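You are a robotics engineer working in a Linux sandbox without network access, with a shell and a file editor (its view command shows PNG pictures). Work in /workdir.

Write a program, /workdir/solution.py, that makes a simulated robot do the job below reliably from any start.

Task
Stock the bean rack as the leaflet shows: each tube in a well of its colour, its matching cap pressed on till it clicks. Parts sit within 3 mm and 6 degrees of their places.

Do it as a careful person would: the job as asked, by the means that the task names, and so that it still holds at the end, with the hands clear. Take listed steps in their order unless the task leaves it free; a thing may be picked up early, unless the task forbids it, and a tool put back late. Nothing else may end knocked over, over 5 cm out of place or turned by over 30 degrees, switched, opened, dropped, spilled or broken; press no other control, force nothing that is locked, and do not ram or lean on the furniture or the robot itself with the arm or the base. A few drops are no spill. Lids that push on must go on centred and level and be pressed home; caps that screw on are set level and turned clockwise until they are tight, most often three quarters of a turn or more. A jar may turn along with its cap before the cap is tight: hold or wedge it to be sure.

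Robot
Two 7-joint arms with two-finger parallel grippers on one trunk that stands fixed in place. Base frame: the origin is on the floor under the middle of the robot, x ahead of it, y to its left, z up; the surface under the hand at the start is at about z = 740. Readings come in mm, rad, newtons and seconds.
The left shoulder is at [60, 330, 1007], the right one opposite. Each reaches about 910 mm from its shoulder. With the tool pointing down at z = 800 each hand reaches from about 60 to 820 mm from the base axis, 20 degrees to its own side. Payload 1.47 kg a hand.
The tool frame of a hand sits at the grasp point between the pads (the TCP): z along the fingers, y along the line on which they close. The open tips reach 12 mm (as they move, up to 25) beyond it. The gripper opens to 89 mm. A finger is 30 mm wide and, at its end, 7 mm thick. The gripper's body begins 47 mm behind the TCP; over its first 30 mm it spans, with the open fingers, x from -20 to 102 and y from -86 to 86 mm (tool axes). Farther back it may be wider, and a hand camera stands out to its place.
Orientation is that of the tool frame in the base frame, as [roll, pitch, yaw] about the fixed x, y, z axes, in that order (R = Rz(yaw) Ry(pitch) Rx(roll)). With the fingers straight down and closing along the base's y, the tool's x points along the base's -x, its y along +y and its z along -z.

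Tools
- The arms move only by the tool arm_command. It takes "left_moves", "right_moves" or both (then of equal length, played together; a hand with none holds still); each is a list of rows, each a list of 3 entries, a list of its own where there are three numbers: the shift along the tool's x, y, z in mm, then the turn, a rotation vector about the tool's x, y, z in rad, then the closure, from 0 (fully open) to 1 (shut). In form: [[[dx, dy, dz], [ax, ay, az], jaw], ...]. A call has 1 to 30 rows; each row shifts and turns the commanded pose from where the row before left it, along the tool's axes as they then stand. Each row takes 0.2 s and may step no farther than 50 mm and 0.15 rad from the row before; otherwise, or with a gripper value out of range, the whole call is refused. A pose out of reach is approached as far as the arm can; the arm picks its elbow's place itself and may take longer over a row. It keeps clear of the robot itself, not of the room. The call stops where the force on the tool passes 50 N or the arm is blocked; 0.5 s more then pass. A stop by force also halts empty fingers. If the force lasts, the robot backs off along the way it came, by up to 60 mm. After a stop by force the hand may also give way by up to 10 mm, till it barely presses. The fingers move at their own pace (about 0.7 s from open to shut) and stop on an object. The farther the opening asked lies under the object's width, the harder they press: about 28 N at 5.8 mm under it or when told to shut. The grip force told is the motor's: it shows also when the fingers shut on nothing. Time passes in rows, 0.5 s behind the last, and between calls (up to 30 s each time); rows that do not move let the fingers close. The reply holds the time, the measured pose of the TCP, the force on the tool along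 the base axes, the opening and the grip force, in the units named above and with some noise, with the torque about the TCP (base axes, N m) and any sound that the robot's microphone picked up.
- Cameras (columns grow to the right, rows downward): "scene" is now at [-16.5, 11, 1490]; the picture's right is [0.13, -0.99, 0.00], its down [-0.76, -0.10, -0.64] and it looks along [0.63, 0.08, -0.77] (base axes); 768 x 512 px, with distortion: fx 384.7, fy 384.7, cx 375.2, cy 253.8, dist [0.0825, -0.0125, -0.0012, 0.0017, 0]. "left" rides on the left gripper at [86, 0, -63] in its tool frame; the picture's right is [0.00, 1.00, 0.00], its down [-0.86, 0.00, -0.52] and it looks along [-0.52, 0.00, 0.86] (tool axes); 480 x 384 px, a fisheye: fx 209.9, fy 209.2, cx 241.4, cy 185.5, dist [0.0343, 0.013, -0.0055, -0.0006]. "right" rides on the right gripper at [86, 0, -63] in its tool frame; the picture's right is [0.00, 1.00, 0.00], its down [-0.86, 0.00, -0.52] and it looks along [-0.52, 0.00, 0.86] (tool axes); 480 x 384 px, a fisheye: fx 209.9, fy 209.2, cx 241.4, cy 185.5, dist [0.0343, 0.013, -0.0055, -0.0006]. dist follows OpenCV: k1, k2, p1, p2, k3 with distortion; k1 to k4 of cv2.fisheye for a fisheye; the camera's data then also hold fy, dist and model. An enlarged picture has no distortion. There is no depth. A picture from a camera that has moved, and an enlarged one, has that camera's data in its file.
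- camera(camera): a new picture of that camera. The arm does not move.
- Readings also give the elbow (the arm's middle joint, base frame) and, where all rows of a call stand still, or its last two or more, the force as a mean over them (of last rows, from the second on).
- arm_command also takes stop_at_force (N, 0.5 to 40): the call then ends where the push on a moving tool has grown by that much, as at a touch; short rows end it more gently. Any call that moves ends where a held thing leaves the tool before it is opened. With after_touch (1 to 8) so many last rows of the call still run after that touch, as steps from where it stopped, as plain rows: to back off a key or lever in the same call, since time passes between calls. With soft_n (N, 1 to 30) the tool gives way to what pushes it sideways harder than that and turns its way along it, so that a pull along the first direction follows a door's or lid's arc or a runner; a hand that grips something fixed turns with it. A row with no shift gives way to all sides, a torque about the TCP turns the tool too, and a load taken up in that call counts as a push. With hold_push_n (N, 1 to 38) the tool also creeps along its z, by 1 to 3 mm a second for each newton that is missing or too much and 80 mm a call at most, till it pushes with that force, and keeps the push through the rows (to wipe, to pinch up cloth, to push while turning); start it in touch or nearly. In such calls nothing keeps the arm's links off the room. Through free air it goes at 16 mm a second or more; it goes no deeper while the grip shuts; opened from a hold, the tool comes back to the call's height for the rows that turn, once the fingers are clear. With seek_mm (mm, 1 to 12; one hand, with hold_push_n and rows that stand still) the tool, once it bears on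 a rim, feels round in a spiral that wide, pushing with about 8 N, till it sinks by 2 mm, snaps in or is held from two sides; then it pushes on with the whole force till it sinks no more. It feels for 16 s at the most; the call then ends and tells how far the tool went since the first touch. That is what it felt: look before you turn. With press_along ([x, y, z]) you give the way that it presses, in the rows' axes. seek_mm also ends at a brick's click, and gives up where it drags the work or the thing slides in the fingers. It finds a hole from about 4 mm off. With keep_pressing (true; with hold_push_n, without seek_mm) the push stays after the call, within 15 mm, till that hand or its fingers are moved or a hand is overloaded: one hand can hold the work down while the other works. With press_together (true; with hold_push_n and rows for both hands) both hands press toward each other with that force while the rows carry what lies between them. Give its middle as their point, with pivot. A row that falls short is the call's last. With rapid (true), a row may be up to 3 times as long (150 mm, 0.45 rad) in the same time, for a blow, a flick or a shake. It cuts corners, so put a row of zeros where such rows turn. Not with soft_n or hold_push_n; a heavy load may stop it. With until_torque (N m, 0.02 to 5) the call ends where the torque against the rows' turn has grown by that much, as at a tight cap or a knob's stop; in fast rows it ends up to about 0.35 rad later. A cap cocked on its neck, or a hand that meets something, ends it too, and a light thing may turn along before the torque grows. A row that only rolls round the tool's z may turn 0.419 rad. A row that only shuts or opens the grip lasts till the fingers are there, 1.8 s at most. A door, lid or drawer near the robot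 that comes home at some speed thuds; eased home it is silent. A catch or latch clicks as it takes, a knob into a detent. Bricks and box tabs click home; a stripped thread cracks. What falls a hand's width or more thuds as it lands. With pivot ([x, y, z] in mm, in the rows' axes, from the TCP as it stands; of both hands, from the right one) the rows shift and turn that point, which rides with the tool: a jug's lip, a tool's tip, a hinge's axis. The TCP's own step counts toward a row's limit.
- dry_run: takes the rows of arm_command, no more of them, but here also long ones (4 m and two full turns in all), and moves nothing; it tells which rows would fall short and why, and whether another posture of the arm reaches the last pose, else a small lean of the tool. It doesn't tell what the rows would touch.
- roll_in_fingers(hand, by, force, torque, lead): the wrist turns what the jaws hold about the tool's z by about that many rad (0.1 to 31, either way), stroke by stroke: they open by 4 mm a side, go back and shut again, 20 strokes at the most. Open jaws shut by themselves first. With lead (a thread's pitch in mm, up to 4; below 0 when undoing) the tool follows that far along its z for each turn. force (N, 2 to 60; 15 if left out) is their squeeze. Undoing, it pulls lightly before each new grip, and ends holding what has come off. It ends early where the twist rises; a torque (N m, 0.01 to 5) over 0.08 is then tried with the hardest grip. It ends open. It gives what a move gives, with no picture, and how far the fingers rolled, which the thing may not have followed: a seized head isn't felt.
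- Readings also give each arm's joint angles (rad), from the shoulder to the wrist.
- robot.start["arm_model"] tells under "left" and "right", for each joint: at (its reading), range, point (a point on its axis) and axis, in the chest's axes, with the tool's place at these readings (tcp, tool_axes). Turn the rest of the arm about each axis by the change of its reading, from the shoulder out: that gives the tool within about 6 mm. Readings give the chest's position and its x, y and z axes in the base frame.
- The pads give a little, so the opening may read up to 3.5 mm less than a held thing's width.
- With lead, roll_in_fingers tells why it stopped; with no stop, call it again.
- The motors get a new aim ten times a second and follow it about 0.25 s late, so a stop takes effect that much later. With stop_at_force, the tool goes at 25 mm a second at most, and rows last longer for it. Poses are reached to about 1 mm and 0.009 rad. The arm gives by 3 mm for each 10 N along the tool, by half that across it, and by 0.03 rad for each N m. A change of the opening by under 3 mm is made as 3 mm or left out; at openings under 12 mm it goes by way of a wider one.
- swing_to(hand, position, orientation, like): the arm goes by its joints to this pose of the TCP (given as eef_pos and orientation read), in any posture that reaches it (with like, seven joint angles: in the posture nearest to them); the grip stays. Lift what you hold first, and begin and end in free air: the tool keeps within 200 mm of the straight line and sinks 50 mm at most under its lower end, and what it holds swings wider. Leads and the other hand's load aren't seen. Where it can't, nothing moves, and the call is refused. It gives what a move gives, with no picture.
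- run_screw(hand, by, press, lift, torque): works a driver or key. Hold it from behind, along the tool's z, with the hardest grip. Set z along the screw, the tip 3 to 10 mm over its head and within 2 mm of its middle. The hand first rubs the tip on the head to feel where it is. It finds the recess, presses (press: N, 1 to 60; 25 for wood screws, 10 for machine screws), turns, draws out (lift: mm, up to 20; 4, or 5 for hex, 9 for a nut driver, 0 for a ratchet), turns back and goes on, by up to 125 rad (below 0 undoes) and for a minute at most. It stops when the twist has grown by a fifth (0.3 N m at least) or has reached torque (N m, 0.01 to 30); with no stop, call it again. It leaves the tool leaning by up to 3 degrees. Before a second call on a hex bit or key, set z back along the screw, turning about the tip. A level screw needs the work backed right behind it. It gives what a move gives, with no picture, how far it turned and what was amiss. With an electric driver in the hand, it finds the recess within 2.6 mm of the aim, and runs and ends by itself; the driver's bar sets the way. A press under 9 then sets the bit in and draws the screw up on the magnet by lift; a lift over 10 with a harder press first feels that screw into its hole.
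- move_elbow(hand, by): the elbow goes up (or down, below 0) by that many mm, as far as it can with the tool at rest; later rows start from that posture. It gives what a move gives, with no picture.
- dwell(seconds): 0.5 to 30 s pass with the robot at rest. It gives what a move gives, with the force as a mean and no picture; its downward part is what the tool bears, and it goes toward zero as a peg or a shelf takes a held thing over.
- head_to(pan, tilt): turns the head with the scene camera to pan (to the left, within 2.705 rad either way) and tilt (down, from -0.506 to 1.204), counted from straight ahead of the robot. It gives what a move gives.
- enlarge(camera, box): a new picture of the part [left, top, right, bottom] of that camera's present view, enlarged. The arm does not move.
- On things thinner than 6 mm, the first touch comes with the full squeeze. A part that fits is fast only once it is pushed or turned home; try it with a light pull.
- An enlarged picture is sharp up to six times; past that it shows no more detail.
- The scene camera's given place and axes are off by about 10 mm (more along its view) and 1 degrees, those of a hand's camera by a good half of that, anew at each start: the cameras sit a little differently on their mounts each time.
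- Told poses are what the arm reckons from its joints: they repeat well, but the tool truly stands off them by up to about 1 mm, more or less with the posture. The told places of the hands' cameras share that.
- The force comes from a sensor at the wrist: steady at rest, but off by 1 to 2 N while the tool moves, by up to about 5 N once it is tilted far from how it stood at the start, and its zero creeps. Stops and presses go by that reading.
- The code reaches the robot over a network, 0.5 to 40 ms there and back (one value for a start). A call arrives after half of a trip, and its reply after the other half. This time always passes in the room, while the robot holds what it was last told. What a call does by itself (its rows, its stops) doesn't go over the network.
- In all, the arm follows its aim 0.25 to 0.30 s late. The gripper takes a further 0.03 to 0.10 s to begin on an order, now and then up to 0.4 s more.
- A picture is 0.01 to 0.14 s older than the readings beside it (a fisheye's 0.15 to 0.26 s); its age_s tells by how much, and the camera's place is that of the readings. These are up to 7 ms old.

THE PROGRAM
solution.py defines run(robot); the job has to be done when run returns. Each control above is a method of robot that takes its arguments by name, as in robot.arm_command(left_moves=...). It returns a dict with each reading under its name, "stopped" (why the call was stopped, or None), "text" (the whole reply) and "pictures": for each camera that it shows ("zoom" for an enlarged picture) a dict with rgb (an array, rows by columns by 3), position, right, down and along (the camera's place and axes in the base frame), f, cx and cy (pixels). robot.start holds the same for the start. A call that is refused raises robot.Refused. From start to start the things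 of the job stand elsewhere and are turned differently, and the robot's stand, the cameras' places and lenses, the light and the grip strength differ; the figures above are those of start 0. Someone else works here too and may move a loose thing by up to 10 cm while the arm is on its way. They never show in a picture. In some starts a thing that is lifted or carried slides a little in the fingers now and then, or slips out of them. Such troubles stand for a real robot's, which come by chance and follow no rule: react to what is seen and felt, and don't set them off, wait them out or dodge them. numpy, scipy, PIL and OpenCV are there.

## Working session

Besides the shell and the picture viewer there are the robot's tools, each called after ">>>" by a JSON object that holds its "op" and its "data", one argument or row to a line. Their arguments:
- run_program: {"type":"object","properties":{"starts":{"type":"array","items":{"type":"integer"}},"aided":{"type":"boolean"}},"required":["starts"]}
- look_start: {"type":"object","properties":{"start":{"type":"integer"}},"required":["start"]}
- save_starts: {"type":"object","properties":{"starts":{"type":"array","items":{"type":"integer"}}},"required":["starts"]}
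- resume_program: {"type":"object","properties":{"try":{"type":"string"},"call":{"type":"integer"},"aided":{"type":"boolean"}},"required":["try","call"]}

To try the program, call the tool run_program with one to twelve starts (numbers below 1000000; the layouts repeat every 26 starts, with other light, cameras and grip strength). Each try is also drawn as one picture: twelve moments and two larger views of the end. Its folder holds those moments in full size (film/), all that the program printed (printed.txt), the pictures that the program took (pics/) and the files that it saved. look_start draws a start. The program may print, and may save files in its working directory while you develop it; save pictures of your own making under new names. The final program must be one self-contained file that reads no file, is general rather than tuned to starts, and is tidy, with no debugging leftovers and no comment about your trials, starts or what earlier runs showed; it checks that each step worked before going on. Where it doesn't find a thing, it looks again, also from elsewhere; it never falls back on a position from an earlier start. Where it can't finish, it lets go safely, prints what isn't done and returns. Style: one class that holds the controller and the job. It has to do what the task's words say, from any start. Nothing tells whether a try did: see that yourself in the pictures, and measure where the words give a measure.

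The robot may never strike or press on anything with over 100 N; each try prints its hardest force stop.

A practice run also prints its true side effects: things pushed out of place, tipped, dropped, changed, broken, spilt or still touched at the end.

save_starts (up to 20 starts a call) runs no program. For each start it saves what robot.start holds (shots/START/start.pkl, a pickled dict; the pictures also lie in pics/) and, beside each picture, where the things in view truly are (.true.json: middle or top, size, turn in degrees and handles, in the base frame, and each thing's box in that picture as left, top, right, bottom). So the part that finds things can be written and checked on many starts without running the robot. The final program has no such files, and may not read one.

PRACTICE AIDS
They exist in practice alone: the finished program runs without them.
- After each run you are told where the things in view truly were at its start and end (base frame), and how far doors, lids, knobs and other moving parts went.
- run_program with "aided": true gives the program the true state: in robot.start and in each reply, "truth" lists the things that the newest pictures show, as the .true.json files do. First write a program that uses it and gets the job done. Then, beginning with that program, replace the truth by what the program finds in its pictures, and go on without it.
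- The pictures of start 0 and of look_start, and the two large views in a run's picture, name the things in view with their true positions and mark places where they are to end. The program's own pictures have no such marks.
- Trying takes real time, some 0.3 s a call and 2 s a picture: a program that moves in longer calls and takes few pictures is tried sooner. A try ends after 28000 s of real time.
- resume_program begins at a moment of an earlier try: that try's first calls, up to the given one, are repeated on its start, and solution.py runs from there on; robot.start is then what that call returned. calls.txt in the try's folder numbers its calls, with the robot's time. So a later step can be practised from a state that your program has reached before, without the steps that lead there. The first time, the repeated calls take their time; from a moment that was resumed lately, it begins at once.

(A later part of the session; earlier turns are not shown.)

```bash
cd /workdir/dev && wc -l src/* && cat src/00_head.py src/10_camera.py
```

```text
  185 src/00_head.py
  201 src/10_camera.py
  179 src/20_scene.py
  266 src/30_parts.py
  265 src/40_plan.py
  117 src/50_arm.py
  322 src/60_job.py
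 1535 total
"""Stock the bean rack as its leaflet shows.

The leaflet's order: the outer, then the inner tubes of the high row, their caps in the same order,
the tubes of the low row, their caps, the mister and last the funnel.

Lengths are in mm and poses in the base frame. A part is a body of revolution, placed by the middle
of its underside (base) and the unit vector towards its top (axis).
"""
from functools import reduce
from itertools import combinations, product
from types import SimpleNamespace as Record

import cv2
import numpy as np
from scipy.optimize import least_squares
from scipy.spatial.transform import Rotation

UP = np.array([0.0, 0.0, 1.0])
SIDE = {"left": 1, "right": -1}
COLOURS = ("red", "green", "blue")

# The furniture and the rack. The rack's x runs along it, its y towards the high row.
TABLE_Z = 740.0
BOARD_SIZE, BOARD_HEIGHT = 216.0, 10.0
COLLAR_RADIUS, COLLAR_HEIGHT = 21.5, 10.0
WOOD_RGB = np.array([1.34, 1.0, 0.67])
WORK_AREA = np.array([[x, y, z] for x in (190, 970) for y in (-720, 760) for z in (TABLE_Z, TABLE_Z + 150)])
LEAFLET_AREA = np.array([[x, y, z] for x in (620, 1050) for y in (-480, 480) for z in (TABLE_Z, TABLE_Z + 340)])
LEAFLET_WIDTH, LEAFLET_LEAN = 423.0, np.radians(29.5)
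RACK_HALF = np.array([138.0, 56.0])
HIGH_TIER, LOW_TIER, WELL_DEPTH = 46.0, 28.0, 18.0
WELLS = np.array([[54.0 * (i - 1.5), 28.0, HIGH_TIER] for i in range(4)]
                 + [[54.0 * (i - 2), -28.0, LOW_TIER] for i in range(5)])
RINGED_WELLS = (0, 1, 2, 3, 5, 6, 7)
RING_RADII = (17.0, 21.9)
STEPS = (("tube", (0, 3)), ("tube", (1, 2)), ("cap", (0, 3)), ("cap", (1, 2)),
         ("tube", (5, 6, 7)), ("cap", (5, 6, 7)), ("mister", (4,)), ("funnel", (8,)))
SEATS = [(kind, well) for kind, wells in STEPS for well in wells]
CAP_OVERLAP = 11.5
PRESS_GAP, HARDEST_PRESS = 6.0, 43.0
TRIES = 6

# The parts. solid: cylinders (from, to, radius) that enclose it; grips: those that it is taken by;
# mark: the one that it is measured by; skin: cones (from, radius, to, radius, look, weight) that it is
# recognised by. A part without a colour also has a profile and rims (height, radius), and a wall's thickness.
SHAPES = {
    "tube": Record(
        height=98.0, solid=[(0, 98, 15.3)], grips=[(14, 98, 15.0)], mark=(47.9, 66.1, 15.2),
        skin=[(48, 15.3, 66, 15.3, "own", 1.0), (5, 11, 46, 11, "dark", 0.3),
              (68, 11, 80, 11, "dark", 0.3), (90, 9, 98, 9, "dark", -0.3)]),
    "cap": Record(
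        height=17.0, solid=[(0, 17, 18.0)], grips=[(0, 17, 18.0)], mark=(0.0, 16.6, 17.6),
        skin=[(0, 17.6, 17, 17.6, "own", 1.0), (17, 17.6, 17, 0, "own", 1.0), (0, 0, 0, 17.6, "own", 1.0)]),
    "mister": Record(
        height=92.0, solid=[(0, 63, 15.2), (63, 80, 10.0), (80, 92, 6.5)],
        grips=[(20, 57, 15.0), (66, 80, 9.5)], mark=(25.0, 47.0, 15.2),
        skin=[(25, 15.2, 47, 15.2, "label", 1.0), (0, 15, 25, 15, "amber", 0.7), (47, 15, 57, 15, "amber", 0.7),
              (57, 15, 65, 9.5, "amber", 0.7), (0, 0, 0, 15, "amber", 0.7), (66, 9.5, 80, 9.5, "black", 1.0),
              (81, 6.5, 92, 6.5, "black", 1.0), (80, 9.5, 92, 0, "black", 0.5)],
        profile=[(0, 15.0), (57, 15.0), (65, 9.5), (80, 9.5), (81, 6.5), (92, 6.5)], wall=16.0,
        rims=[(0.4, 14.8), (25, 15.2), (47, 15.2), (91.8, 6.3)]),
    "funnel": Record(
        height=46.0, solid=[(0, 24, 15.0), (24, 31, 20.0), (31, 46, 25.0)],
        grips=[(38, 46, 25.0), (1, 20, 15.0)], mark=(46.0, 46.0, 25.0),
        skin=[(46, 25, 46, 21, "grey", 2.0), (46, 21, 46, 0, "grey", 0.3), (0, 15, 22, 15, "mirror", 0.8),
              (22, 15, 38, 25, "mirror", 0.8), (38, 25, 46, 25, "mirror", 0.8)],
        profile=[(0, 15.0), (22, 15.0), (38, 25.0), (46, 25.0)], wall=2.5,
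        rims=[(46, 25.0), (46, 22.5), (0, 15.0), (0, 12.5)]),
}

# The hand, in its tool frame.
CAMERA_AT = np.array([86.0, 0.0, -63.0])
CAMERA_AXES = np.array([[0.0, -0.857, -0.515], [1.0, 0.0, 0.0], [0.0, -0.515, 0.857]])
CLEAR_SIGHT = np.array([-0.242, 0.0, 0.970])
FULL_OPENING = 88.8
FINGER_PLAY = 8.0
# Boxes (x, y and z from and to). A finger's are measured outward from its pad and from its tip.
FINGER_BOXES = [(-16, 16, 0, 7.3, -39.5, 0), (-8.5, 8.5, 7.3, 14.3, -46, -8.5), (-14.5, 14.5, 4, 17.5, -53, -39.5),
                (-10, 10, 17, 26, -60, -45), (-10, 10, 26, 35, -68, -53), (-7, 7, 35, 51, -80, -63)]
BODY_BOXES = [(-22, 30, -52, 52, -77, -47), (-37, 37, -52, 52, -150, -77), (-56, -33, -25, 25, -120, -83),
              (76, 107, -14, 14, -90, -57), (36, 80, -6, 6, -125, -80), (-50, 50, -50, 50, -185, -150),
              (-40, 40, -40, 40, -310, -185)]
LEANS = np.radians([0, *(sign * lean for lean in (10, 20, 32, 45, 55, 70, 90, 110, 124, 135) for sign in (1, -1))])
STEEPEST_TILT = np.radians(60)
FULL_STRETCH = 636.0
FINGERS_DOWN = np.diag([1.0, -1.0, -1.0])

# The left arm; the right one is its mirror image. Views are offsets of the hand's camera from what it looks at.
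SHOULDER = np.array([60.0, 330.0, 1007.0])
PARKING = np.array([330.0, 520.0, 1030.0])
CRUISING_Z = TABLE_Z + 135
UP_AND_IN = np.array([0.0, -0.8, 0.0, 0.4, 0.0, 0.0, 0.0])
HEAD_TILT = 0.86
CALIBRATION_VIEWS = ((-60, 130, 290, 1.2), (-140, 0, 210, 0.0), (-90, -110, 260, -1.2), (-60, 140, 340, 0.0))
SURVEY_VIEWS = ((-110, -220, 330), (-90, 240, 330))

# Heights of everything on the table are mapped in 1 mm cells, widened by each of these margins.
MAP_ORIGIN, MAP_SHAPE = np.array([100.0, -850.0]), (1020, 1700)
MARGINS = (1, 3, 6, 10, 22)
MARGIN_COSTS = np.array([np.inf, 4.0, 1.5, 0.5, 0.0])


def unit(vector):
    vector = np.asarray(vector, float)
    return vector / np.maximum(np.linalg.norm(vector, axis=-1, keepdims=True), 1e-9)


def turn(rotation_vector):
    return Rotation.from_rotvec(rotation_vector).as_matrix()


def angle_between(a, b):
    return np.arccos(np.clip(np.sum(unit(a) * unit(b), axis=-1), -1, 1))


def shortest_turn(a, b):
    """The rotation that takes direction a to direction b."""
    return turn(unit(np.cross(a, b)) * angle_between(a, b)[..., None])


def frame_along(axis):
    """Axes (columns) whose z is the given direction and whose y is level."""
    y = unit(np.cross(UP, axis) + [0.0, 1e-7, 0.0])
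    return np.stack([np.cross(y, axis), y, axis], axis=-1)


def circle(count, start=0.0, span=2 * np.pi):
    """Unit vectors in the xy plane, spread evenly over an arc."""
    angles = start + span * (np.arange(count) + 0.5) / count
    return np.column_stack([np.cos(angles), np.sin(angles), np.zeros(count)])


def box_points(boxes, spacing):
    """Points on the surfaces of boxes."""
    clouds = []
    for box in np.reshape(boxes, (-1, 3, 2)):
        ticks = [np.linspace(low, high, int(np.ceil((high - low) / spacing)) + 1) for low, high in box]
        grid = np.array(list(product(*ticks)))
        clouds.append(grid[np.any((grid == box[:, 0]) | (grid == box[:, 1]), axis=1)])
    return np.vstack(clouds)


def sample(image, pixels):
    """Bilinear values of an image at pixels of any shape (..., 2); NaN outside it."""
    flat = np.nan_to_num(pixels, nan=-9).reshape(-1, 2).clip(-9, 3e4).astype(np.float32)
    grid = np.pad(flat, ((0, -len(flat) % 1024), (0, 0))).reshape(-1, 1024, 2)
    values = cv2.remap(image, grid, None, cv2.INTER_LINEAR, borderValue=(np.nan,) * 4)
    return values.reshape(-1, *image.shape[2:])[:len(flat)].reshape(*pixels.shape[:-1], *image.shape[2:])


class BeanRackStocker:
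    """Sees, plans and moves. A failed action raises RuntimeError, and its step is then tried afresh."""

    def __init__(self, robot):
        self.robot = robot
        self.reading = dict(robot.start)
        self.random = np.random.default_rng(1)
        self.lenses = dict(robot.start["pictures"])
        self.mount = {camera: np.zeros(6) for camera in ("scene", *SIDE)}
        self.gains = {}
        self.jaw = {hand: 0.0 for hand in SIDE}
        self.clicks = 0
        self.held = {hand: None for hand in SIDE}
        self.parked = set()
        self.rack = None
        self.leaflet = None
        self.boards = []
        self.collars = []
        self.bare_table = None
        self.loose = []
        self.stocked = {}
        self.clicked = set()
        self.setbacks = 0

    def call(self, control, **arguments):
        reply = getattr(self.robot, control)(**arguments)
        self.reading.update(reply)
        self.clicks += any(line.startswith("heard") and ("snap" in line or "click" in line)
                           for line in reply["text"].splitlines())
        return reply

    def pose(self, hand):
        axes = Rotation.from_euler("xyz", self.reading[hand + "_orientation"]).as_matrix()
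        return np.array(self.reading[hand + "_eef_pos"]), axes

    # ------------------------------------------------------------------ pictures

    def told_camera(self, camera):
        if camera in SIDE:
            position, axes = self.pose(camera)
            return position + axes @ CAMERA_AT, axes @ CAMERA_AXES
        lens = self.lenses[camera]
        return lens["position"], np.column_stack([lens["right"], lens["down"], lens["along"]])

    def true_camera(self, camera, told):
        """A camera's place and axes, with the error of its mount taken out."""
        position, axes = told
        return position + axes @ self.mount[camera][:3], axes @ turn(self.mount[camera][3:])

    def lens_box(self, camera, low, high):
        """The box of the distorted picture whose enlargement covers these undistorted directions."""
        lens = self.lenses[camera]
        grid = np.stack(np.meshgrid(*np.linspace(low, high, 7).T), axis=-1).reshape(-1, 2)
        matrix = np.array([[lens["f"], 0, lens["cx"]], [0, lens["fy"], lens["cy"]], [0, 0, 1]])
        if lens["model"] == "fisheye":
            pixels = cv2.fisheye.distortPoints(grid[None], matrix, lens["dist"])
        else:
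            rays = np.column_stack([grid, np.ones(len(grid))])
            pixels = cv2.projectPoints(rays, np.zeros(3), np.zeros(3), matrix, lens["dist"])[0]
        u, v = np.moveaxis(pixels.reshape(7, 7, 2), 2, 0)
        size = np.array(lens["rgb"].shape[1::-1])
        first = np.clip([u[:, 0].max() - 2, v[0].max() - 2], 0, size - 12)
        last = np.clip([u[:, -1].min() + 2, v[-1].min() + 2], first + 12, size)
        return [float(edge) for edge in (*first, *last)]

    def look(self, camera, points, tiles=(1, 1)):
        """An undistorted view that shows the points, pieced together from enlarged pictures."""
        self.call("dwell", seconds=0.5)
        position, axes = self.true_camera(camera, self.told_camera(camera))
        seen = (points - position) @ axes
        field = np.array([1.3, 1.1] if camera in SIDE else [0.92, 0.62])
        directions = np.clip(seen[:, :2] / np.maximum(seen[:, 2:], 1.0), -field, field)
        low, high = directions.min(axis=0), directions.max(axis=0)
        step = (high - low) / tiles
        pictures = []
        for index in np.ndindex(*tiles):
            box = self.lens_box(camera, low + step * index, low + step * index + step)
            pictures.append(self.call("enlarge", camera=camera, box=box)["pictures"]["zoom"])
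        picture = pictures[0] if len(pictures) == 1 else self.stitch(pictures, low, high)
        return self.make_view(camera, picture)

    @staticmethod
    def stitch(pictures, low, high):
        """Blend enlarged pictures of one camera, which share their axes, into one."""
        f = np.median([picture["f"] for picture in pictures])
        size = tuple(int(extent) + 2 for extent in (high - low) * f)
        centre = -low * f
        total, weights = np.zeros((*size[::-1], 3), np.float32), np.zeros(size[::-1], np.float32)
        for picture in pictures:
            scale = f / picture["f"]
            shift = centre - scale * np.array([picture["cx"], picture["cy"]])
            warp = np.column_stack([np.eye(2) * scale, shift])
            rows, columns = (np.minimum(np.arange(n), np.arange(n)[::-1]) for n in picture["rgb"].shape[:2])
            weight = cv2.warpAffine(np.minimum.outer(rows, columns).astype(np.float32), warp, size)
            total += weight[..., None] * cv2.warpAffine(picture["rgb"], warp, size, borderMode=cv2.BORDER_REPLICATE)
            weights += weight
        rgb = np.where(weights[..., None] > 0, total / np.maximum(weights, 1e-6)[..., None], np.nan)
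        return dict(pictures[-1], rgb=rgb, f=f, cx=centre[0], cy=centre[1])

    def make_view(self, camera, picture):
        """A view balanced in colour and brightness on the table's wood, as this camera first saw it."""
        rgb = picture["rgb"].astype(np.float32)
        if camera not in self.gains:
            pixels = rgb[::4, ::4].reshape(-1, 3)
            warmth = (pixels[:, 0] - pixels[:, 2]) / (pixels[:, 0] + pixels[:, 2] + 1)
            wood = pixels[(np.abs(warmth - 0.34) < 0.14) & (pixels[:, 1] > 0.62 * pixels[:, 0])]
            self.gains[camera] = 130 * WOOD_RGB / np.median(wood, axis=0)
        told = picture["position"], np.column_stack([picture["right"], picture["down"], picture["along"]])
        return Record(camera=camera, told=told, f=picture["f"], centre=np.array([picture["cx"], picture["cy"]]),
                      rgb=cv2.GaussianBlur(rgb * self.gains[camera].astype(np.float32), (0, 0), 0.6), maps={})

    def eye(self, view):
        return self.true_camera(view.camera, view.told)[0]

    def project(self, view, points):
        position, axes = self.true_camera(view.camera, view.told)
        seen = (points - position) @ axes
        return seen[..., :2] / np.maximum(seen[..., 2:], 1e-3) * view.f + view.centre

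    def shows(self, view, point):
        """Whether a point and what lies within 20 mm of it are in a view."""
        pixels = self.project(view, point + np.vstack([np.eye(3), -np.eye(3)]) * 20)
        return bool(np.isfinite(sample(view.rgb, pixels)).all())

    def rays(self, view, pixels):
        axes = self.true_camera(view.camera, view.told)[1]
        flat = (np.asarray(pixels, float) - view.centre) / view.f
        return unit(np.concatenate([flat, np.ones_like(flat[..., :1])], axis=-1) @ axes.T)

    def at_height(self, view, pixels, z):
        eye, rays = self.eye(view), self.rays(view, pixels)
        return eye + rays * (z - eye[2]) / np.minimum(rays[..., 2:], -1e-3)

    def pixels_per_mm(self, view, point):
        position, axes = self.true_camera(view.camera, view.told)
        return view.f / max((point - position) @ axes[:, 2], 20.0)

    def cue(self, view, look):
        """How much each pixel has a certain look, from -1 to 1."""
        if look not in view.maps:
            self.remember(view, look, np.clip(self.raw_cue(view, look), -1, 1))
        return view.maps[look]

    @staticmethod
    def remember(view, key, image):
        """Keep an image that was derived from a view, along with the last few before it."""
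        view.maps = dict([*view.maps.items(), (key, image)][-4:])

    def raw_cue(self, view, look):
        red, green, blue = np.moveaxis(view.rgb, 2, 0)
        if look == "any":
            return np.log(view.rgb / 130 + 0.2) / 2
        if look == "red":
            return ((red - green - np.abs(green - blue)) / (red + 25) - 0.34) / 0.2
        if look == "green":
            return ((green - np.maximum(red, blue)) / (green + 20) - 0.03) / 0.2
        if look == "blue":
            return ((blue - np.maximum(red, green)) / (blue + 20) - 0.13) / 0.2
        if look == "ring":
            return reduce(np.maximum, (self.raw_cue(view, colour) for colour in COLOURS))
        light = (red + green + blue) / 3
        warmth = (red - blue) / (red + blue + 8)
        if look == "amber":
            return np.minimum((warmth - 0.5) / 0.1, -self.raw_cue(view, "red"))
        if look == "board":
            return np.minimum((green / (red + 1) - 0.805) / 0.03, (warmth - 0.17) / 0.04)
        if look == "grey":
            return np.minimum((0.19 - warmth) / 0.08, -self.raw_cue(view, "ring"))
        if look == "shade":
            return -np.log((light + 10) / 110) / 2
        if look == "label":
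            return np.minimum((0.25 - warmth) / 0.08, np.minimum((light - 70) / 25, -self.raw_cue(view, "ring")))
        if look == "black":
            return np.minimum((0.25 - warmth) / 0.1, (85 - light) / 25)
        size = int(45 * self.pixels_per_mm(view, self.at_height(view, np.array(light.shape[::-1]) / 2, TABLE_Z))) | 1
        around = cv2.morphologyEx(cv2.blur(np.nan_to_num(light), (5, 5)), cv2.MORPH_CLOSE, np.ones((size, size)))
        return (0.68 - light / (around + 1)) / 0.15

    def covered(self, view, bodies):
        """The mask of pixels that show any of the convex bodies, each given by its corners."""
        mask = np.zeros(view.rgb.shape[:2], np.uint8)
        position, axes = self.true_camera(view.camera, view.told)
        for corners in bodies:
            corners = corners[(corners - position) @ axes[:, 2] > 15]
            if len(corners) > 2:
                cv2.fillConvexPoly(mask, cv2.convexHull(self.project(view, corners).round().astype(np.int32)), 1)
        return mask > 0

    # ------------------------------------------------------------------ fitting outlines to edges

    def trace(self, view, points, tangents, outwards, look, reach):
        """Seek the edge beside each outline point, up to reach mm away, where a look ends.

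        Returns the points, the normal of the plane through the eye and the edge, each point's distance
        to that plane and whether an edge was there."""
        normals = unit(np.cross(points - self.eye(view), tangents))
        normals *= np.sign(np.sum(normals * outwards, axis=1, keepdims=True))
        step = max(0.5 / self.pixels_per_mm(view, points.mean(axis=0)), reach / 40)
        offsets = np.arange(-round(reach / step) - 5, round(reach / step) + 6) * step
        pixels = self.project(view, points[:, None] + normals[:, None] * offsets[:, None])
        profile = sample(self.cue(view, look), pixels)
        drop = np.nan_to_num(profile[:, :-8] - profile[:, 8:])
        drop = np.abs(drop).max(axis=2) if look == "any" else drop
        rows, peak = np.arange(len(points)), np.argmax(drop * (1 - 0.3 * (offsets[4:-4] / reach) ** 2), axis=1)
        found = (drop[rows, peak] > (0.07 if look in ("shade", "any") else 0.6)) & (peak > 0) & (peak < drop.shape[1] - 1)
        window = peak[:, None] + np.arange(9)
        colours = np.nan_to_num(sample(view.rgb, pixels[rows[:, None], window]))
        slope = np.einsum("nkc,nc->nk", np.diff(colours, axis=1), colours[:, -1] - colours[:, 0])
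        slope = np.maximum(slope - 0.25 * slope.max(axis=1, keepdims=True), 0) + 1e-9
        return points, normals, np.sum(slope * (offsets[window[:, 1:]] - step / 2), axis=1) / slope.sum(axis=1), found

    def fit(self, views, outline_of, origin, axes, slack, reaches, slack_axes=np.eye(3)):
        """Move a body's frame till its outline lies on the edges in the views.

        outline_of(origin, axes, eye) gives the pieces of the outline; slack is the expected error of the
        first guess (three shifts, three turns). Also returns the share of the outline on an edge in each view."""
        first_origin, first_axes, shares = origin, axes, []
        basis = np.kron(np.eye(2), slack_axes)
        stiffness = basis / np.square(slack) @ basis.T
        for reach in reaches:
            traces = [(index, self.trace(view, *piece, reach)) for index, view in enumerate(views)
                      for piece in outline_of(origin, axes, self.eye(view)) if len(piece[0])]
            owners = np.concatenate([np.full(len(trace[0]), index) for index, trace in traces])
            points, normals, misses, found = (np.concatenate(column) for column in zip(*(t for _, t in traces)))
            jacobian = np.hstack([normals, np.cross(points - origin, normals)])
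            moved = np.concatenate([origin - first_origin, Rotation.from_matrix(axes @ first_axes.T).as_rotvec()])
            trust = found * np.array([1.0 if view.camera in SIDE else 0.15 for view in views])[owners]
            change = np.zeros(6)
            for scale in (reach, reach / 2, reach / 4, reach / 4):
                weights = trust / (1 + ((misses - jacobian @ change) / scale) ** 2) ** 2 / (0.3 + scale) ** 2
                change = np.linalg.solve((jacobian.T * weights) @ jacobian + stiffness,
                                         (jacobian.T * weights) @ misses - stiffness @ moved)
            origin, axes = origin + change[:3], turn(change[3:]) @ axes
            on_edge = found & (np.abs(misses - jacobian @ change) < 0.55 * reach)
            shares = np.bincount(owners, on_edge) / np.bincount(owners)
        return origin, axes, shares
```

```bash
cd /workdir/dev && cat src/20_scene.py
```

```text
    # ------------------------------------------------------------------ the rack, the leaflet and the table

    def on_rack(self, points):
        return self.rack.origin + np.asarray(points) @ self.rack.axes.T

    @staticmethod
    def ring_outline(origin, axes, _eye):
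        radial = np.tile(circle(32), (2 * len(RINGED_WELLS), 1))
        centres = np.repeat(WELLS[list(RINGED_WELLS)], 64, axis=0)
        radii = np.tile(np.repeat(RING_RADII, 32), len(RINGED_WELLS))[:, None]
        outwards = radial * np.sign(radii - np.mean(RING_RADII))
        points = origin + (centres + radii * radial) @ axes.T
        return [(points, np.cross(UP, radial) @ axes.T, outwards @ axes.T, "ring")]

    def ring_match(self, view, origins, yaws):
        """How well the pattern of rings, at each origin and yaw, matches the colours in a view."""
        scale = self.pixels_per_mm(view, origins.mean(axis=0))
        colourful = cv2.GaussianBlur((self.cue(view, "ring") > 0).astype(np.float32), (0, 0), 2 * scale)
        spots = WELLS[list(RINGED_WELLS), None] + np.vstack([circle(10) * np.mean(RING_RADII), circle(2) * 3])
        match = 0.0
        for ring in spots:
            points = origins[:, None] + ring @ turn(np.outer(-yaws, UP))
            values = np.nan_to_num(sample(colourful, self.project(view, points)))
            match += np.sqrt(np.maximum(values[:, :10].mean(axis=1) - values[:, 10:].mean(axis=1), 0))
        return match

    def best_ring_pose(self, view, origins, yaws):
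        """Climb from the best of the given rack poses to the best match near them."""
        for spread in (6.0, 4.0, 2.5, 1.5, 0.0):
            match = self.ring_match(view, origins, yaws)
            best = np.repeat(np.argsort(-match)[:20], 40)
            noise = self.random.normal(size=(len(best), 3)) * spread
            origins, yaws = origins[best] + noise * [1, 1, 0], yaws[best] + noise[:, 2] / 70
        return origins[0], turn(UP * yaws[0])

    def find_rack(self, view):
        """Seek the rack anywhere in a view; its rings' colours are read the first time."""
        _, _, stats, centres = cv2.connectedComponentsWithStats((self.cue(view, "ring") > 0).astype(np.uint8))
        spots = self.at_height(view, centres[1:][stats[1:, cv2.CC_STAT_AREA] > 40], TABLE_Z + HIGH_TIER)
        spots = spots[np.all((spots > WORK_AREA[0]) & (spots < WORK_AREA[-1]), axis=1)]
        yaws = np.arange(0, 2 * np.pi, 0.06)
        wells = np.einsum("nij,wj->wni", turn(np.outer(yaws, UP)), WELLS[list(RINGED_WELLS)] * [1, 1, 0] + UP * HIGH_TIER)
        origins = (spots[:, None, None] - wells).reshape(-1, 3)
        if not len(origins):
            raise RuntimeError("no rack in view")
        origin, axes = self.best_ring_pose(view, origins, np.resize(yaws, len(origins)))
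        origin, axes, shares = self.fit([view], self.ring_outline, origin, axes, [9, 9, 0.1, 1e-4, 1e-4, 0.1], (3, 2))
        if shares[0] < 0.25:
            raise RuntimeError("no rack in view")
        colours = self.rack.colours if self.rack else {}
        self.rack = Record(origin=origin, axes=axes, colours=colours)
        for well in set(RINGED_WELLS) - set(colours):
            pixels = self.project(view, self.on_rack(WELLS[well] + circle(40) * np.mean(RING_RADII)))
            colours[well] = max(COLOURS, key=lambda colour: np.sum(sample(self.cue(view, colour), pixels) > 0))

    def follow_rack(self, view):
        """Update the rack's pose on the rings that a view shows. Returns how much higher it seems to stand."""
        points = self.ring_outline(self.rack.origin, self.rack.axes, None)[0][0]
        rays = points[:, None] + unit(self.eye(view) - points)[:, None] * np.arange(2, 200, 6.0)[:, None]
        visible = np.isfinite(sample(view.rgb, self.project(view, points))[:, 0])
        for part in self.stocked_parts() + [self.held_part(hand) for hand in SIDE if self.held[hand]]:
            visible &= self.distance_to(part, rays).min(axis=1) > 0.5
        if visible.sum() < 30:
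            return 0.0

        def visible_outline(*frame):
            return [(*(column[visible] for column in piece[:3]), piece[3]) for piece in self.ring_outline(*frame)]

        slack = [2.5, 2.5, 0.8, 1e-4, 1e-4, 0.01]
        origin, axes, shares = self.fit([view], visible_outline, self.rack.origin, self.rack.axes, slack, (3, 2, 1.2, 1))
        if shares[0] < 0.4:
            raise RuntimeError("the rack is no longer where it was")
        self.rack.origin, self.rack.axes = np.append(origin[:2], TABLE_Z), turn(UP * np.arctan2(axes[1, 0], axes[0, 0]))
        return origin[2] - TABLE_Z

    def rings_seen(self, view):
        """The middles of the rings in the told frame of the view's camera, or None if they do not show."""
        yaw = np.arctan2(self.rack.axes[1, 0], self.rack.axes[0, 0])
        noise = self.random.normal(size=(1500, 3))
        origin, axes = self.best_ring_pose(view, self.rack.origin + noise * [18, 18, 0], yaw + noise[:, 2] * 0.04)
        slack = [30, 30, 30, 0.05, 0.05, 0.08]
        origin, axes, shares = self.fit([view], self.ring_outline, origin, axes, slack, (5, 3, 2, 1.2, 1.0))
        if shares[0] < 0.45:
            return None
        position, camera_axes = self.true_camera(view.camera, view.told)
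        return (origin + WELLS[list(RINGED_WELLS)] @ axes.T - position) @ camera_axes

    def calibrate(self, views):
        """Find the rack's pose and the mounts' errors that make all these views of the rack agree."""
        sightings = [(view, rings) for view in views if (rings := self.rings_seen(view)) is not None]
        cameras = sorted({view.camera for view, _ in sightings})
        expected = np.array([6.0, 6.0, 8.0, 0.012, 0.012, 0.012])

        def misfit(values):
            self.rack.origin, self.rack.axes = np.append(values[:2], TABLE_Z), turn(UP * values[2])
            self.mount.update(zip(cameras, values[3:].reshape(-1, 6) * expected))
            terms = [values[3:] * 0.7]
            for view, rings in sightings:
                position, axes = self.true_camera(view.camera, view.told)
                terms.append((position + rings @ axes.T - self.on_rack(WELLS[list(RINGED_WELLS)])).ravel())
            return np.concatenate(terms)

        yaw = np.arctan2(self.rack.axes[1, 0], self.rack.axes[0, 0])
        guess = np.concatenate([self.rack.origin[:2], [yaw], *(self.mount[camera] / expected for camera in cameras)])
        misses = misfit(least_squares(misfit, guess, loss="soft_l1", x_scale="jac").x)[6 * len(cameras):]
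        if len(sightings) < len(views) - 1 or np.sqrt(np.mean(misses ** 2)) > 1.2:
            raise RuntimeError("the views of the rack do not agree")

    def find_leaflet(self, view):
        """The leaflet is the pale four-sided sheet that stands on the table, leaning back."""
        light = np.nan_to_num(view.rgb.mean(axis=2)) * (self.cue(view, "grey") > 0)
        for share in (0.7, 0.6, 0.8, 0.5):
            pale = (light > share * np.percentile(light, 98)).astype(np.uint8)
            contours, _ = cv2.findContours(cv2.morphologyEx(pale, cv2.MORPH_CLOSE, np.ones((5, 5))),
                                           cv2.RETR_EXTERNAL, cv2.CHAIN_APPROX_SIMPLE)
            for contour in sorted(contours, key=cv2.contourArea, reverse=True)[:3]:
                hull = cv2.convexHull(contour).astype(np.float32)
                if len(hull) < 4:
                    continue
                quad = cv2.approxPolyN(hull, 4).reshape(4, 2)
                filled = cv2.contourArea(contour) / cv2.contourArea(quad)
                quad = quad[np.argsort(quad[:, 1])]
                top, foot = (pair[np.argsort(pair[:, 0])] for pair in (quad[:2], quad[2:]))
                foot, rays, eye = self.at_height(view, foot, TABLE_Z + 2), self.rays(view, top), self.eye(view)
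                along = unit(foot[1] - foot[0])
                normal = turn(-along * LEAFLET_LEAN) @ np.cross(along, UP)
                corners = np.vstack([foot, eye + rays * ((foot[0] - eye) @ normal / (rays @ normal))[:, None]])
                widths = np.linalg.norm(corners[1::2] - corners[::2], axis=1)
                if filled > 0.7 and np.abs(widths - LEAFLET_WIDTH).max() < 35:
                    self.leaflet = Record(corners=corners, along=along, normal=normal)
                    return
        raise RuntimeError("no leaflet in view")

    def plan_view(self, view, image, z):
        """An image of the view as it would look from above at height z: 2 mm a pixel, x down the rows."""
        x, y = np.meshgrid(np.arange(0, 1200, 2.0), np.arange(-1000, 1000, 2.0), indexing="ij")
        return sample(image, self.project(view, np.stack([x, y, np.full_like(x, z)], axis=-1)))

    @staticmethod
    def from_plan(cells):
        return np.asarray(cells, float)[..., ::-1] * 2 + [0, -1000]

    def map_boards(self, views):
        """Find the two square boards that the parts came on, and the wooden collars on them."""
        top, size = TABLE_Z + BOARD_HEIGHT, int(BOARD_SIZE / 2)
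        votes = np.nan_to_num([self.plan_view(view, self.cue(view, "board"), top) for view in views], nan=-1)
        votes = np.sort(votes, axis=0)[-2:].mean(axis=0).astype(np.float32)
        self.boards, inside = [], np.zeros(votes.shape, np.uint8)
        rows, middle, squares = slice(200, 450), int(self.rack.origin[1] + 1000) // 2, []
        for degrees in range(-45, 45):
            kernel = np.zeros((size * 3 // 2 + 1,) * 2, np.float32)
            box = cv2.boxPoints(((0, 0), (size, size), degrees))
            cv2.fillConvexPoly(kernel, np.round(16 * (box + len(kernel) // 2)).astype(np.int32), 1, shift=4)
            match = cv2.filter2D(votes, -1, kernel / kernel.sum())[rows]
            for side, columns in enumerate((slice(middle - 240, middle), slice(middle, middle + 240))):
                _, best, _, cell = cv2.minMaxLoc(match[:, columns])
                squares.append((side, best, box + cell + [columns.start, rows.start]))
        for side in (0, 1):
            _, best, box = max((square for square in squares if square[0] == side), key=lambda square: square[1])
            if best > -0.2:
                self.boards.append(self.from_plan(box))
                cv2.fillConvexPoly(inside, box.astype(np.int32), 1)
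        radius = 2 * np.hypot(*np.mgrid[-14:15, -14:15])
        rim, beside = np.abs(radius - 19) < 1.3, (np.abs(radius - 14.5) < 1.3) | (np.abs(radius - 23.5) < 1.3)
        kernel = (beside / beside.sum() - rim / rim.sum()).astype(np.float32)
        response = 0
        for view in views:
            shade = self.plan_view(view, self.cue(view, "shade"), top + COLLAR_HEIGHT)
            shade = np.nan_to_num(shade - cv2.blur(np.nan_to_num(shade), (15, 15)))
            response = response + cv2.filter2D(np.clip(shade, -0.08, 0.08), -1, kernel) / len(views)
        peaks = (response == cv2.dilate(response, np.ones((17, 17)))) & (response > 0.017) & (inside > 0)
        self.collars = list(self.from_plan(np.argwhere(peaks)[:, ::-1]))

    def map_bare_table(self, view):
        """For each spot of the plan, how far the table's wood lies bare around it."""
        red, green, blue = cv2.split(cv2.GaussianBlur(self.plan_view(view, view.rgb, TABLE_Z), (0, 0), 1.5))
        wood = (np.abs(green - 0.745 * red) < 0.07 * red) & (np.abs(blue - 0.5 * red) < 0.11 * red) & (green > 62)
        self.bare_table = 2 * cv2.distanceTransform(np.pad(wood, 1).astype(np.uint8), cv2.DIST_L2, 5)[1:-1, 1:-1]
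```

```bash
cd /workdir/dev && cat src/30_parts.py
```

```text
    # ------------------------------------------------------------------ the parts

    @staticmethod
    def posed(part, base, axis):
        return Record(kind=part.kind, colour=part.colour, base=np.array(base, float), axis=unit(axis))

    def turned(self, part, axis):
        """A part with another axis through the middle of its mark."""
        return self.posed(part, self.mark_middle(part) - axis * np.mean(SHAPES[part.kind].mark[:2]), axis)

    def within(self, part, origin, axes):
        """A part's pose in the frame with this origin and these axes."""
        return self.posed(part, (part.base - origin) @ axes, part.axis @ axes)

    def out_of(self, part, origin, axes):
        """The pose in the base frame of a part that is given in the frame with this origin and these axes."""
        return self.posed(part, origin + axes @ part.base, axes @ part.axis)

    def stocked_parts(self):
        return [self.out_of(part, self.rack.origin, self.rack.axes) for part in self.stocked.values()]

    def held_part(self, hand):
        return self.out_of(self.held[hand], *self.pose(hand))

    @staticmethod
    def name(part):
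        return f"{part.colour} {part.kind}" if part.colour else part.kind

    @staticmethod
    def mark_middle(part):
        return part.base + part.axis * np.mean(SHAPES[part.kind].mark[:2])

    @staticmethod
    def hull_points(part, margin=0.0):
        rim = circle(12) @ frame_along(part.axis).T
        return np.vstack([part.base + part.axis * height + rim * (radius + margin)
                          for start, end, radius in SHAPES[part.kind].solid for height in (start - margin, end + margin)])

    @staticmethod
    def lowest_z(kind, bases, axes):
        slant = np.sqrt(np.maximum(1 - axes[..., 2] ** 2, 0))
        return bases[..., 2] + np.min([axes[..., 2] * height - slant * radius
                                       for start, end, radius in SHAPES[kind].solid for height in (start, end)], axis=0)

    @staticmethod
    def distance_to(part, points):
        """How far points lie outside a part."""
        along = (points - part.base) @ part.axis
        across = np.linalg.norm(points - part.base - along[..., None] * part.axis, axis=-1)
        return np.min([np.hypot(np.maximum(across - radius, 0), along - np.clip(along, start, end))
                       for start, end, radius in SHAPES[part.kind].solid], axis=0)

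    @staticmethod
    def outline(part, base, axis, eye):
        """The edges of a part that an eye sees, in pieces: points, tangents, outward directions and look."""
        shape, height = SHAPES[part.kind], (eye - base) @ axis
        towards = eye - base - axis * height
        distance = max(np.linalg.norm(towards), 1e-6)

        def rim(arc, level, size, outwards):
            return arc * size + UP * level, np.cross(UP, arc), np.broadcast_to(outwards, arc.shape)

        def flanks(low, first, high, last):
            cosine = (first + (last - first) * (height - low) / (high - low)) / distance
            grazing, count = np.arccos(np.clip(cosine, -1, 1)), int((high - low) / 2.2) * (abs(cosine) < 1)
            sides = np.repeat(circle(2, -2 * grazing, 4 * grazing), count, axis=0)
            shares, line = np.tile(np.linspace(0.1, 0.9, count), 2), sides * (last - first) + UP * (high - low)
            return sides * first + UP * low + line * shares[:, None], line, sides

        if part.colour:
            start, end, radius = shape.mark
            limit = np.arccos(min(radius / distance, 1.0))
            near, far = circle(24, -0.92 * limit, 1.84 * limit), circle(24, limit, 2 * (np.pi - limit))
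            pieces = [(*flanks(start, radius, end, radius), part.colour)]
            for level, outwards in ((start, -UP), (end, UP)):
                if part.kind == "cap" and (height - level) * outwards[2] > 0:
                    pieces += [(*rim(far, level, radius, far), part.colour), (*rim(near, level, radius, -near), "shade")]
                else:
                    pieces.append((*rim(near, level, radius, outwards), part.colour))
        else:
            edges = [flanks(*low, *high) for low, high in zip(shape.profile, shape.profile[1:])]
            edges += [rim(circle(int(2.5 * size)), level, size, UP) for level, size in shape.rims]
            points, tangents, outwards = (np.vstack(column) for column in zip(*edges))
            rays = points[:, None] + unit([distance, 0, height] - points)[:, None] * np.arange(1, 100, 0.9)[:, None]
            outside = np.interp(rays[..., 2], *np.transpose(shape.profile), left=0, right=0)
            depths = outside - np.linalg.norm(rays[..., :2], axis=-1)
            seen = ~np.any((depths > 0.3) & (depths < shape.wall - 0.3), axis=1)
            pieces = [(points[seen], tangents[seen], outwards[seen], "any")]
        frame = np.array([towards / distance, np.cross(axis, towards / distance), axis])
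        return [(base + points @ frame, tangents @ frame, outwards @ frame, look)
                for points, tangents, outwards, look in pieces]

    def measure(self, part, views, slack, reaches, slack_axes=np.eye(3)):
        """Refine a part's pose on its edges. The result's shares tell how much of it each view shows."""
        middle = np.mean(SHAPES[part.kind].mark[:2])
        origin, axes, shares = self.fit(
            views, lambda origin, frame, eye: self.outline(part, origin - frame[:, 2] * middle, frame[:, 2], eye),
            self.mark_middle(part), frame_along(part.axis), slack, reaches, slack_axes)
        measured = self.posed(part, origin - axes[:, 2] * middle, axes[:, 2])
        measured.shares = shares
        return measured

    def at_rest(self, part, views):
        """Measure a loose part. It rests on the table or a board, and stands or lies flat unless it shows a lean."""
        part = free = self.measure(part, views, [3, 3, 3, 0.15, 0.15, 0.15], (3, 2, 2))
        for axis, limit in ((UP, 0.3), (-UP, 0.3), (np.append(unit(free.axis[:2]), 0), 0.12)):
            if (lean := angle_between(free.axis, axis)) < limit:
                flat = self.measure(self.turned(free, axis), views, [3, 3, 3, 1e-5, 1e-5, 0.1], (3, 2, 2))
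                if lean < 0.4 * limit or flat.shares.mean() > free.shares.mean() - 0.04:
                    part = flat
        gaps = TABLE_Z + np.array([0.0, BOARD_HEIGHT]) - self.lowest_z(part.kind, part.base, part.axis)
        hull = self.hull_points(part)
        foot = tuple(hull[hull[:, 2] < hull[:, 2].min() + 2, :2].mean(axis=0))
        inside = max([cv2.pointPolygonTest(board.astype(np.float32), foot, True) for board in self.boards], default=-99)
        gap = gaps[np.argmin(np.abs(gaps) + [3 * (inside > 8), 3 * (inside < -8)])]
        part.base[2] += gap * (abs(gap) < 6.5)
        return part

    @staticmethod
    def skin_points(kind):
        """Patches of a part's surface, by look: their places, normals, areas and weights in its own frame."""
        patches = {}
        for start, first, end, last, look, weight in SHAPES[kind].skin:
            length = np.hypot(end - start, last - first)
            count = int(np.ceil(length / (12 if look == "dark" else 6.5)))
            for row in range(count):
                share = (row + 0.5) / count
                radius = first + share * (last - first)
                rim = circle(int(np.clip(radius, 5, 18)), row)
                normals = (rim * (end - start) + UP * (first - last)) / length
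                area = np.full(len(rim), 2 * np.pi * radius / len(rim) * length / count)
                places = rim * radius + UP * (start + share * (end - start))
                patches.setdefault(look, []).append(np.column_stack([places, normals, area * weight]))
        return {look: np.vstack(rows) for look, rows in patches.items()}

    def evidence(self, part, skin, bases, axes, views):
        """For each pose and view, the area that looks as the part would, less the area that does not,
        and the most that this could be."""
        frames = frame_along(axes).transpose(0, 2, 1)
        score, most = np.zeros((2, len(bases), len(views)))
        for look, patches in skin.items():
            points, normals = bases[:, None] + patches[:, :3] @ frames, patches[:, 3:6] @ frames
            for index, view in enumerate(views):
                sight = unit(self.eye(view) - points)
                facing = np.maximum(np.einsum("npi,npi->np", sight, normals), 0)
                weights = facing * patches[:, 6]
                if look == "mirror":
                    weights = weights * (2 * facing * normals[..., 2] - sight[..., 2] > 0.15)
                cue = self.free_cue(view, {"own": part.colour, "mirror": "grey"}.get(look, look))
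                values = sample(cue, self.project(view, points))
                score[:, index] += np.nansum(values * weights, axis=1)
                most[:, index] += np.sum(np.abs(weights) * np.isfinite(values), axis=1)
        return score, most

    def free_cue(self, view, look):
        """A cue, slightly blurred, that says nothing where the known things of that look are."""
        if ("free", look) not in view.maps:
            cue = np.clip(self.raw_cue(view, look), -1, 1)
            stocked = self.stocked_parts()
            known = [self.hull_points(part, 2.0) for part in stocked
                     if part.kind == "cap" and part.colour == look or look not in COLOURS]
            if look in COLOURS:
                band = np.vstack([circle(12) * 17 + UP * height for height in SHAPES["tube"].mark[:2]])
                known += [part.base + band for part in stocked if (part.kind, part.colour) == ("tube", look)]
                known += [self.on_rack(WELLS[well] + circle(16) * 24)
                          for well, colour in self.rack.colours.items() if colour == look]
            elif look != "amber":
                known += [self.leaflet.corners, self.rack_corners()]
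            mask = self.covered(view, known)
            cue[mask] = np.minimum(cue[mask], -0.15)
            self.remember(view, ("free", look), cv2.GaussianBlur(cue, (0, 0), 1.0))
        return view.maps["free", look]

    def rack_corners(self):
        return self.on_rack([[*(RACK_HALF + 2) * signs, z] for signs in product((-1, 1), repeat=2) for z in (0, HIGH_TIER)])

    def over_table(self, place):
        return bool(np.all(place > WORK_AREA[0] - 5) and np.all(place < WORK_AREA[-1]) and self.leaflet_distance(place) > 5)

    def blobs(self, view, mask):
        """The middles of the blobs in a mask that may be of a part, the largest first."""
        mask = cv2.morphologyEx(mask.astype(np.uint8), cv2.MORPH_OPEN, np.ones((2, 2)))
        _, _, stats, centres = cv2.connectedComponentsWithStats(mask)
        scales = np.array([self.pixels_per_mm(view, spot) for spot in self.at_height(view, centres, TABLE_Z + 30)])
        areas = stats[:, cv2.CC_STAT_AREA] / scales ** 2
        return centres[[index for index in np.argsort(-areas) if 35 < areas[index] < 5000]]

    def sightings(self, views, look):
        """Places over the table where blobs of one look in two views meet."""
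        blobs = [(self.eye(view), self.rays(view, self.blobs(view, self.free_cue(view, look) > 0))) for view in views]
        places = []
        for (eye_a, rays_a), (eye_b, rays_b) in combinations(blobs, 2):
            for ray_a, ray_b in product(rays_a, rays_b):
                ranges = np.linalg.lstsq(np.column_stack([ray_a, -ray_b]), eye_b - eye_a, rcond=None)[0]
                near_a, near_b = eye_a + ray_a * ranges[0], eye_b + ray_b * ranges[1]
                places.append((np.linalg.norm(near_a - near_b), (near_a + near_b) / 2))
        return [place for miss, place in sorted(places, key=lambda entry: entry[0]) if miss < 22 and self.over_table(place)]

    def best_pose(self, part, place, views):
        """Let a swarm of poses around a place climb to the one that the views support best."""
        skin, middle, count = self.skin_points(part.kind), np.mean(SHAPES[part.kind].mark[:2]), 120

        def worth(middles, axes):
            bases = middles - axes * middle
            sunk = np.maximum(TABLE_Z - 2 - self.lowest_z(part.kind, bases, axes), 0)
            return self.evidence(part, skin, bases, axes, views)[0].sum(axis=1) - 40 * sunk

        axes = unit(self.random.normal(size=(count, 3)) + 0.4 * UP)
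        axes[:15] = UP
        axes[15:55, 2] = 0
        middles, axes = place + self.random.normal(size=(count, 3)) * 3, unit(axes)
        middles[:15, 2] += np.linspace(-8, 16, 15)
        if part.kind == "funnel":
            middles += axes * self.random.uniform(0, 30, (count, 1))
        middles[:, 2] += np.maximum(TABLE_Z - self.lowest_z(part.kind, middles - axes * middle, axes), 0)
        scores = worth(middles, axes)
        for spread in np.geomspace(6, 0.8, 16):
            new_middles = middles + self.random.normal(size=middles.shape) * spread * self.random.random((len(axes), 1))
            new_axes = unit(axes + self.random.normal(size=axes.shape) * spread / 25 * self.random.random((len(axes), 1)))
            new_scores = worth(new_middles, new_axes)
            better = new_scores > scores
            middles[better], axes[better], scores[better] = new_middles[better], new_axes[better], new_scores[better]
            order = np.argsort(-scores)
            order = np.concatenate([order[:len(order) * 3 // 4], order[:len(order) // 6]])
            middles, axes, scores = middles[order], axes[order], scores[order]
        return self.posed(part, middles[0] - axes[0] * middle, axes[0]), scores[0]

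    def rated(self, part, views):
        """Measure a guess, and rate it by the area that looks right (score) and by its edges (support)."""
        part = self.at_rest(part, views)
        part.score = self.evidence(part, self.skin_points(part.kind), part.base[None], part.axis[None], views)[0].sum()
        part.support = np.sort(part.shares)[-2:].mean()
        return part

    def part_at(self, kinds, colour, place, views):
        """The part that best explains what the views show at a place, or None."""
        part, score = max((self.best_pose(Record(kind=kind, colour=colour), place, views) for kind in kinds),
                          key=lambda entry: entry[1])
        if score < 100:
            return None
        axes = [part.axis] + [UP] * bool(part.axis[2] > 0.75)
        if part.kind == "cap":
            axes = [part.axis * np.sign(part.axis[2] + 1e-9), UP, *unit(UP + 0.5 * circle(5))]
        part = max((self.rated(self.turned(part, axis), views) for axis in axes), key=lambda guess: guess.shares.sum())
        return part if part.support > 0.45 and part.score > 100 else None

    def find_parts(self, views):
        """Update the list of loose parts: follow the known ones that the views cover, and seek new ones."""
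        unseen = [part for part in self.loose if sum(self.shows(view, self.mark_middle(part)) for view in views) < 2]
        followed = [self.rated(part, views) for part in self.loose if not any(part is other for other in unseen)]
        found = [part for part in followed if part.shares.max() > 0.55 and part.support > 0.3]
        for look, kinds in [(colour, ("tube", "cap")) for colour in COLOURS] + [("label", ("mister",)), ("grey", ("funnel",))]:
            tried = []
            for place in self.sightings(views, look):
                sure = [part for part in found + unseen if part.support > 0.6]
                if (all(self.distance_to(part, place) > 4 for part in sure)
                        and all(np.linalg.norm(place - other) > 14 for other in tried)):
                    tried.append(place)
                    found += filter(None, [self.part_at(kinds, look if look in COLOURS else None, place, views)])
        self.loose = []
        for part in sorted(found, key=lambda part: -part.score * part.support) + unseen:
            core = part.base + np.outer(np.linspace(0.15, 0.85, 5) * SHAPES[part.kind].height, part.axis)
            twins = sum(self.name(other) == self.name(part) for other in self.loose + self.stocked_parts())
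            if (all(self.distance_to(other, core).min() > 5 for other in self.loose)
                    and twins < max(list(self.rack.colours.values()).count(part.colour), 1)):
                self.loose.append(part)
```

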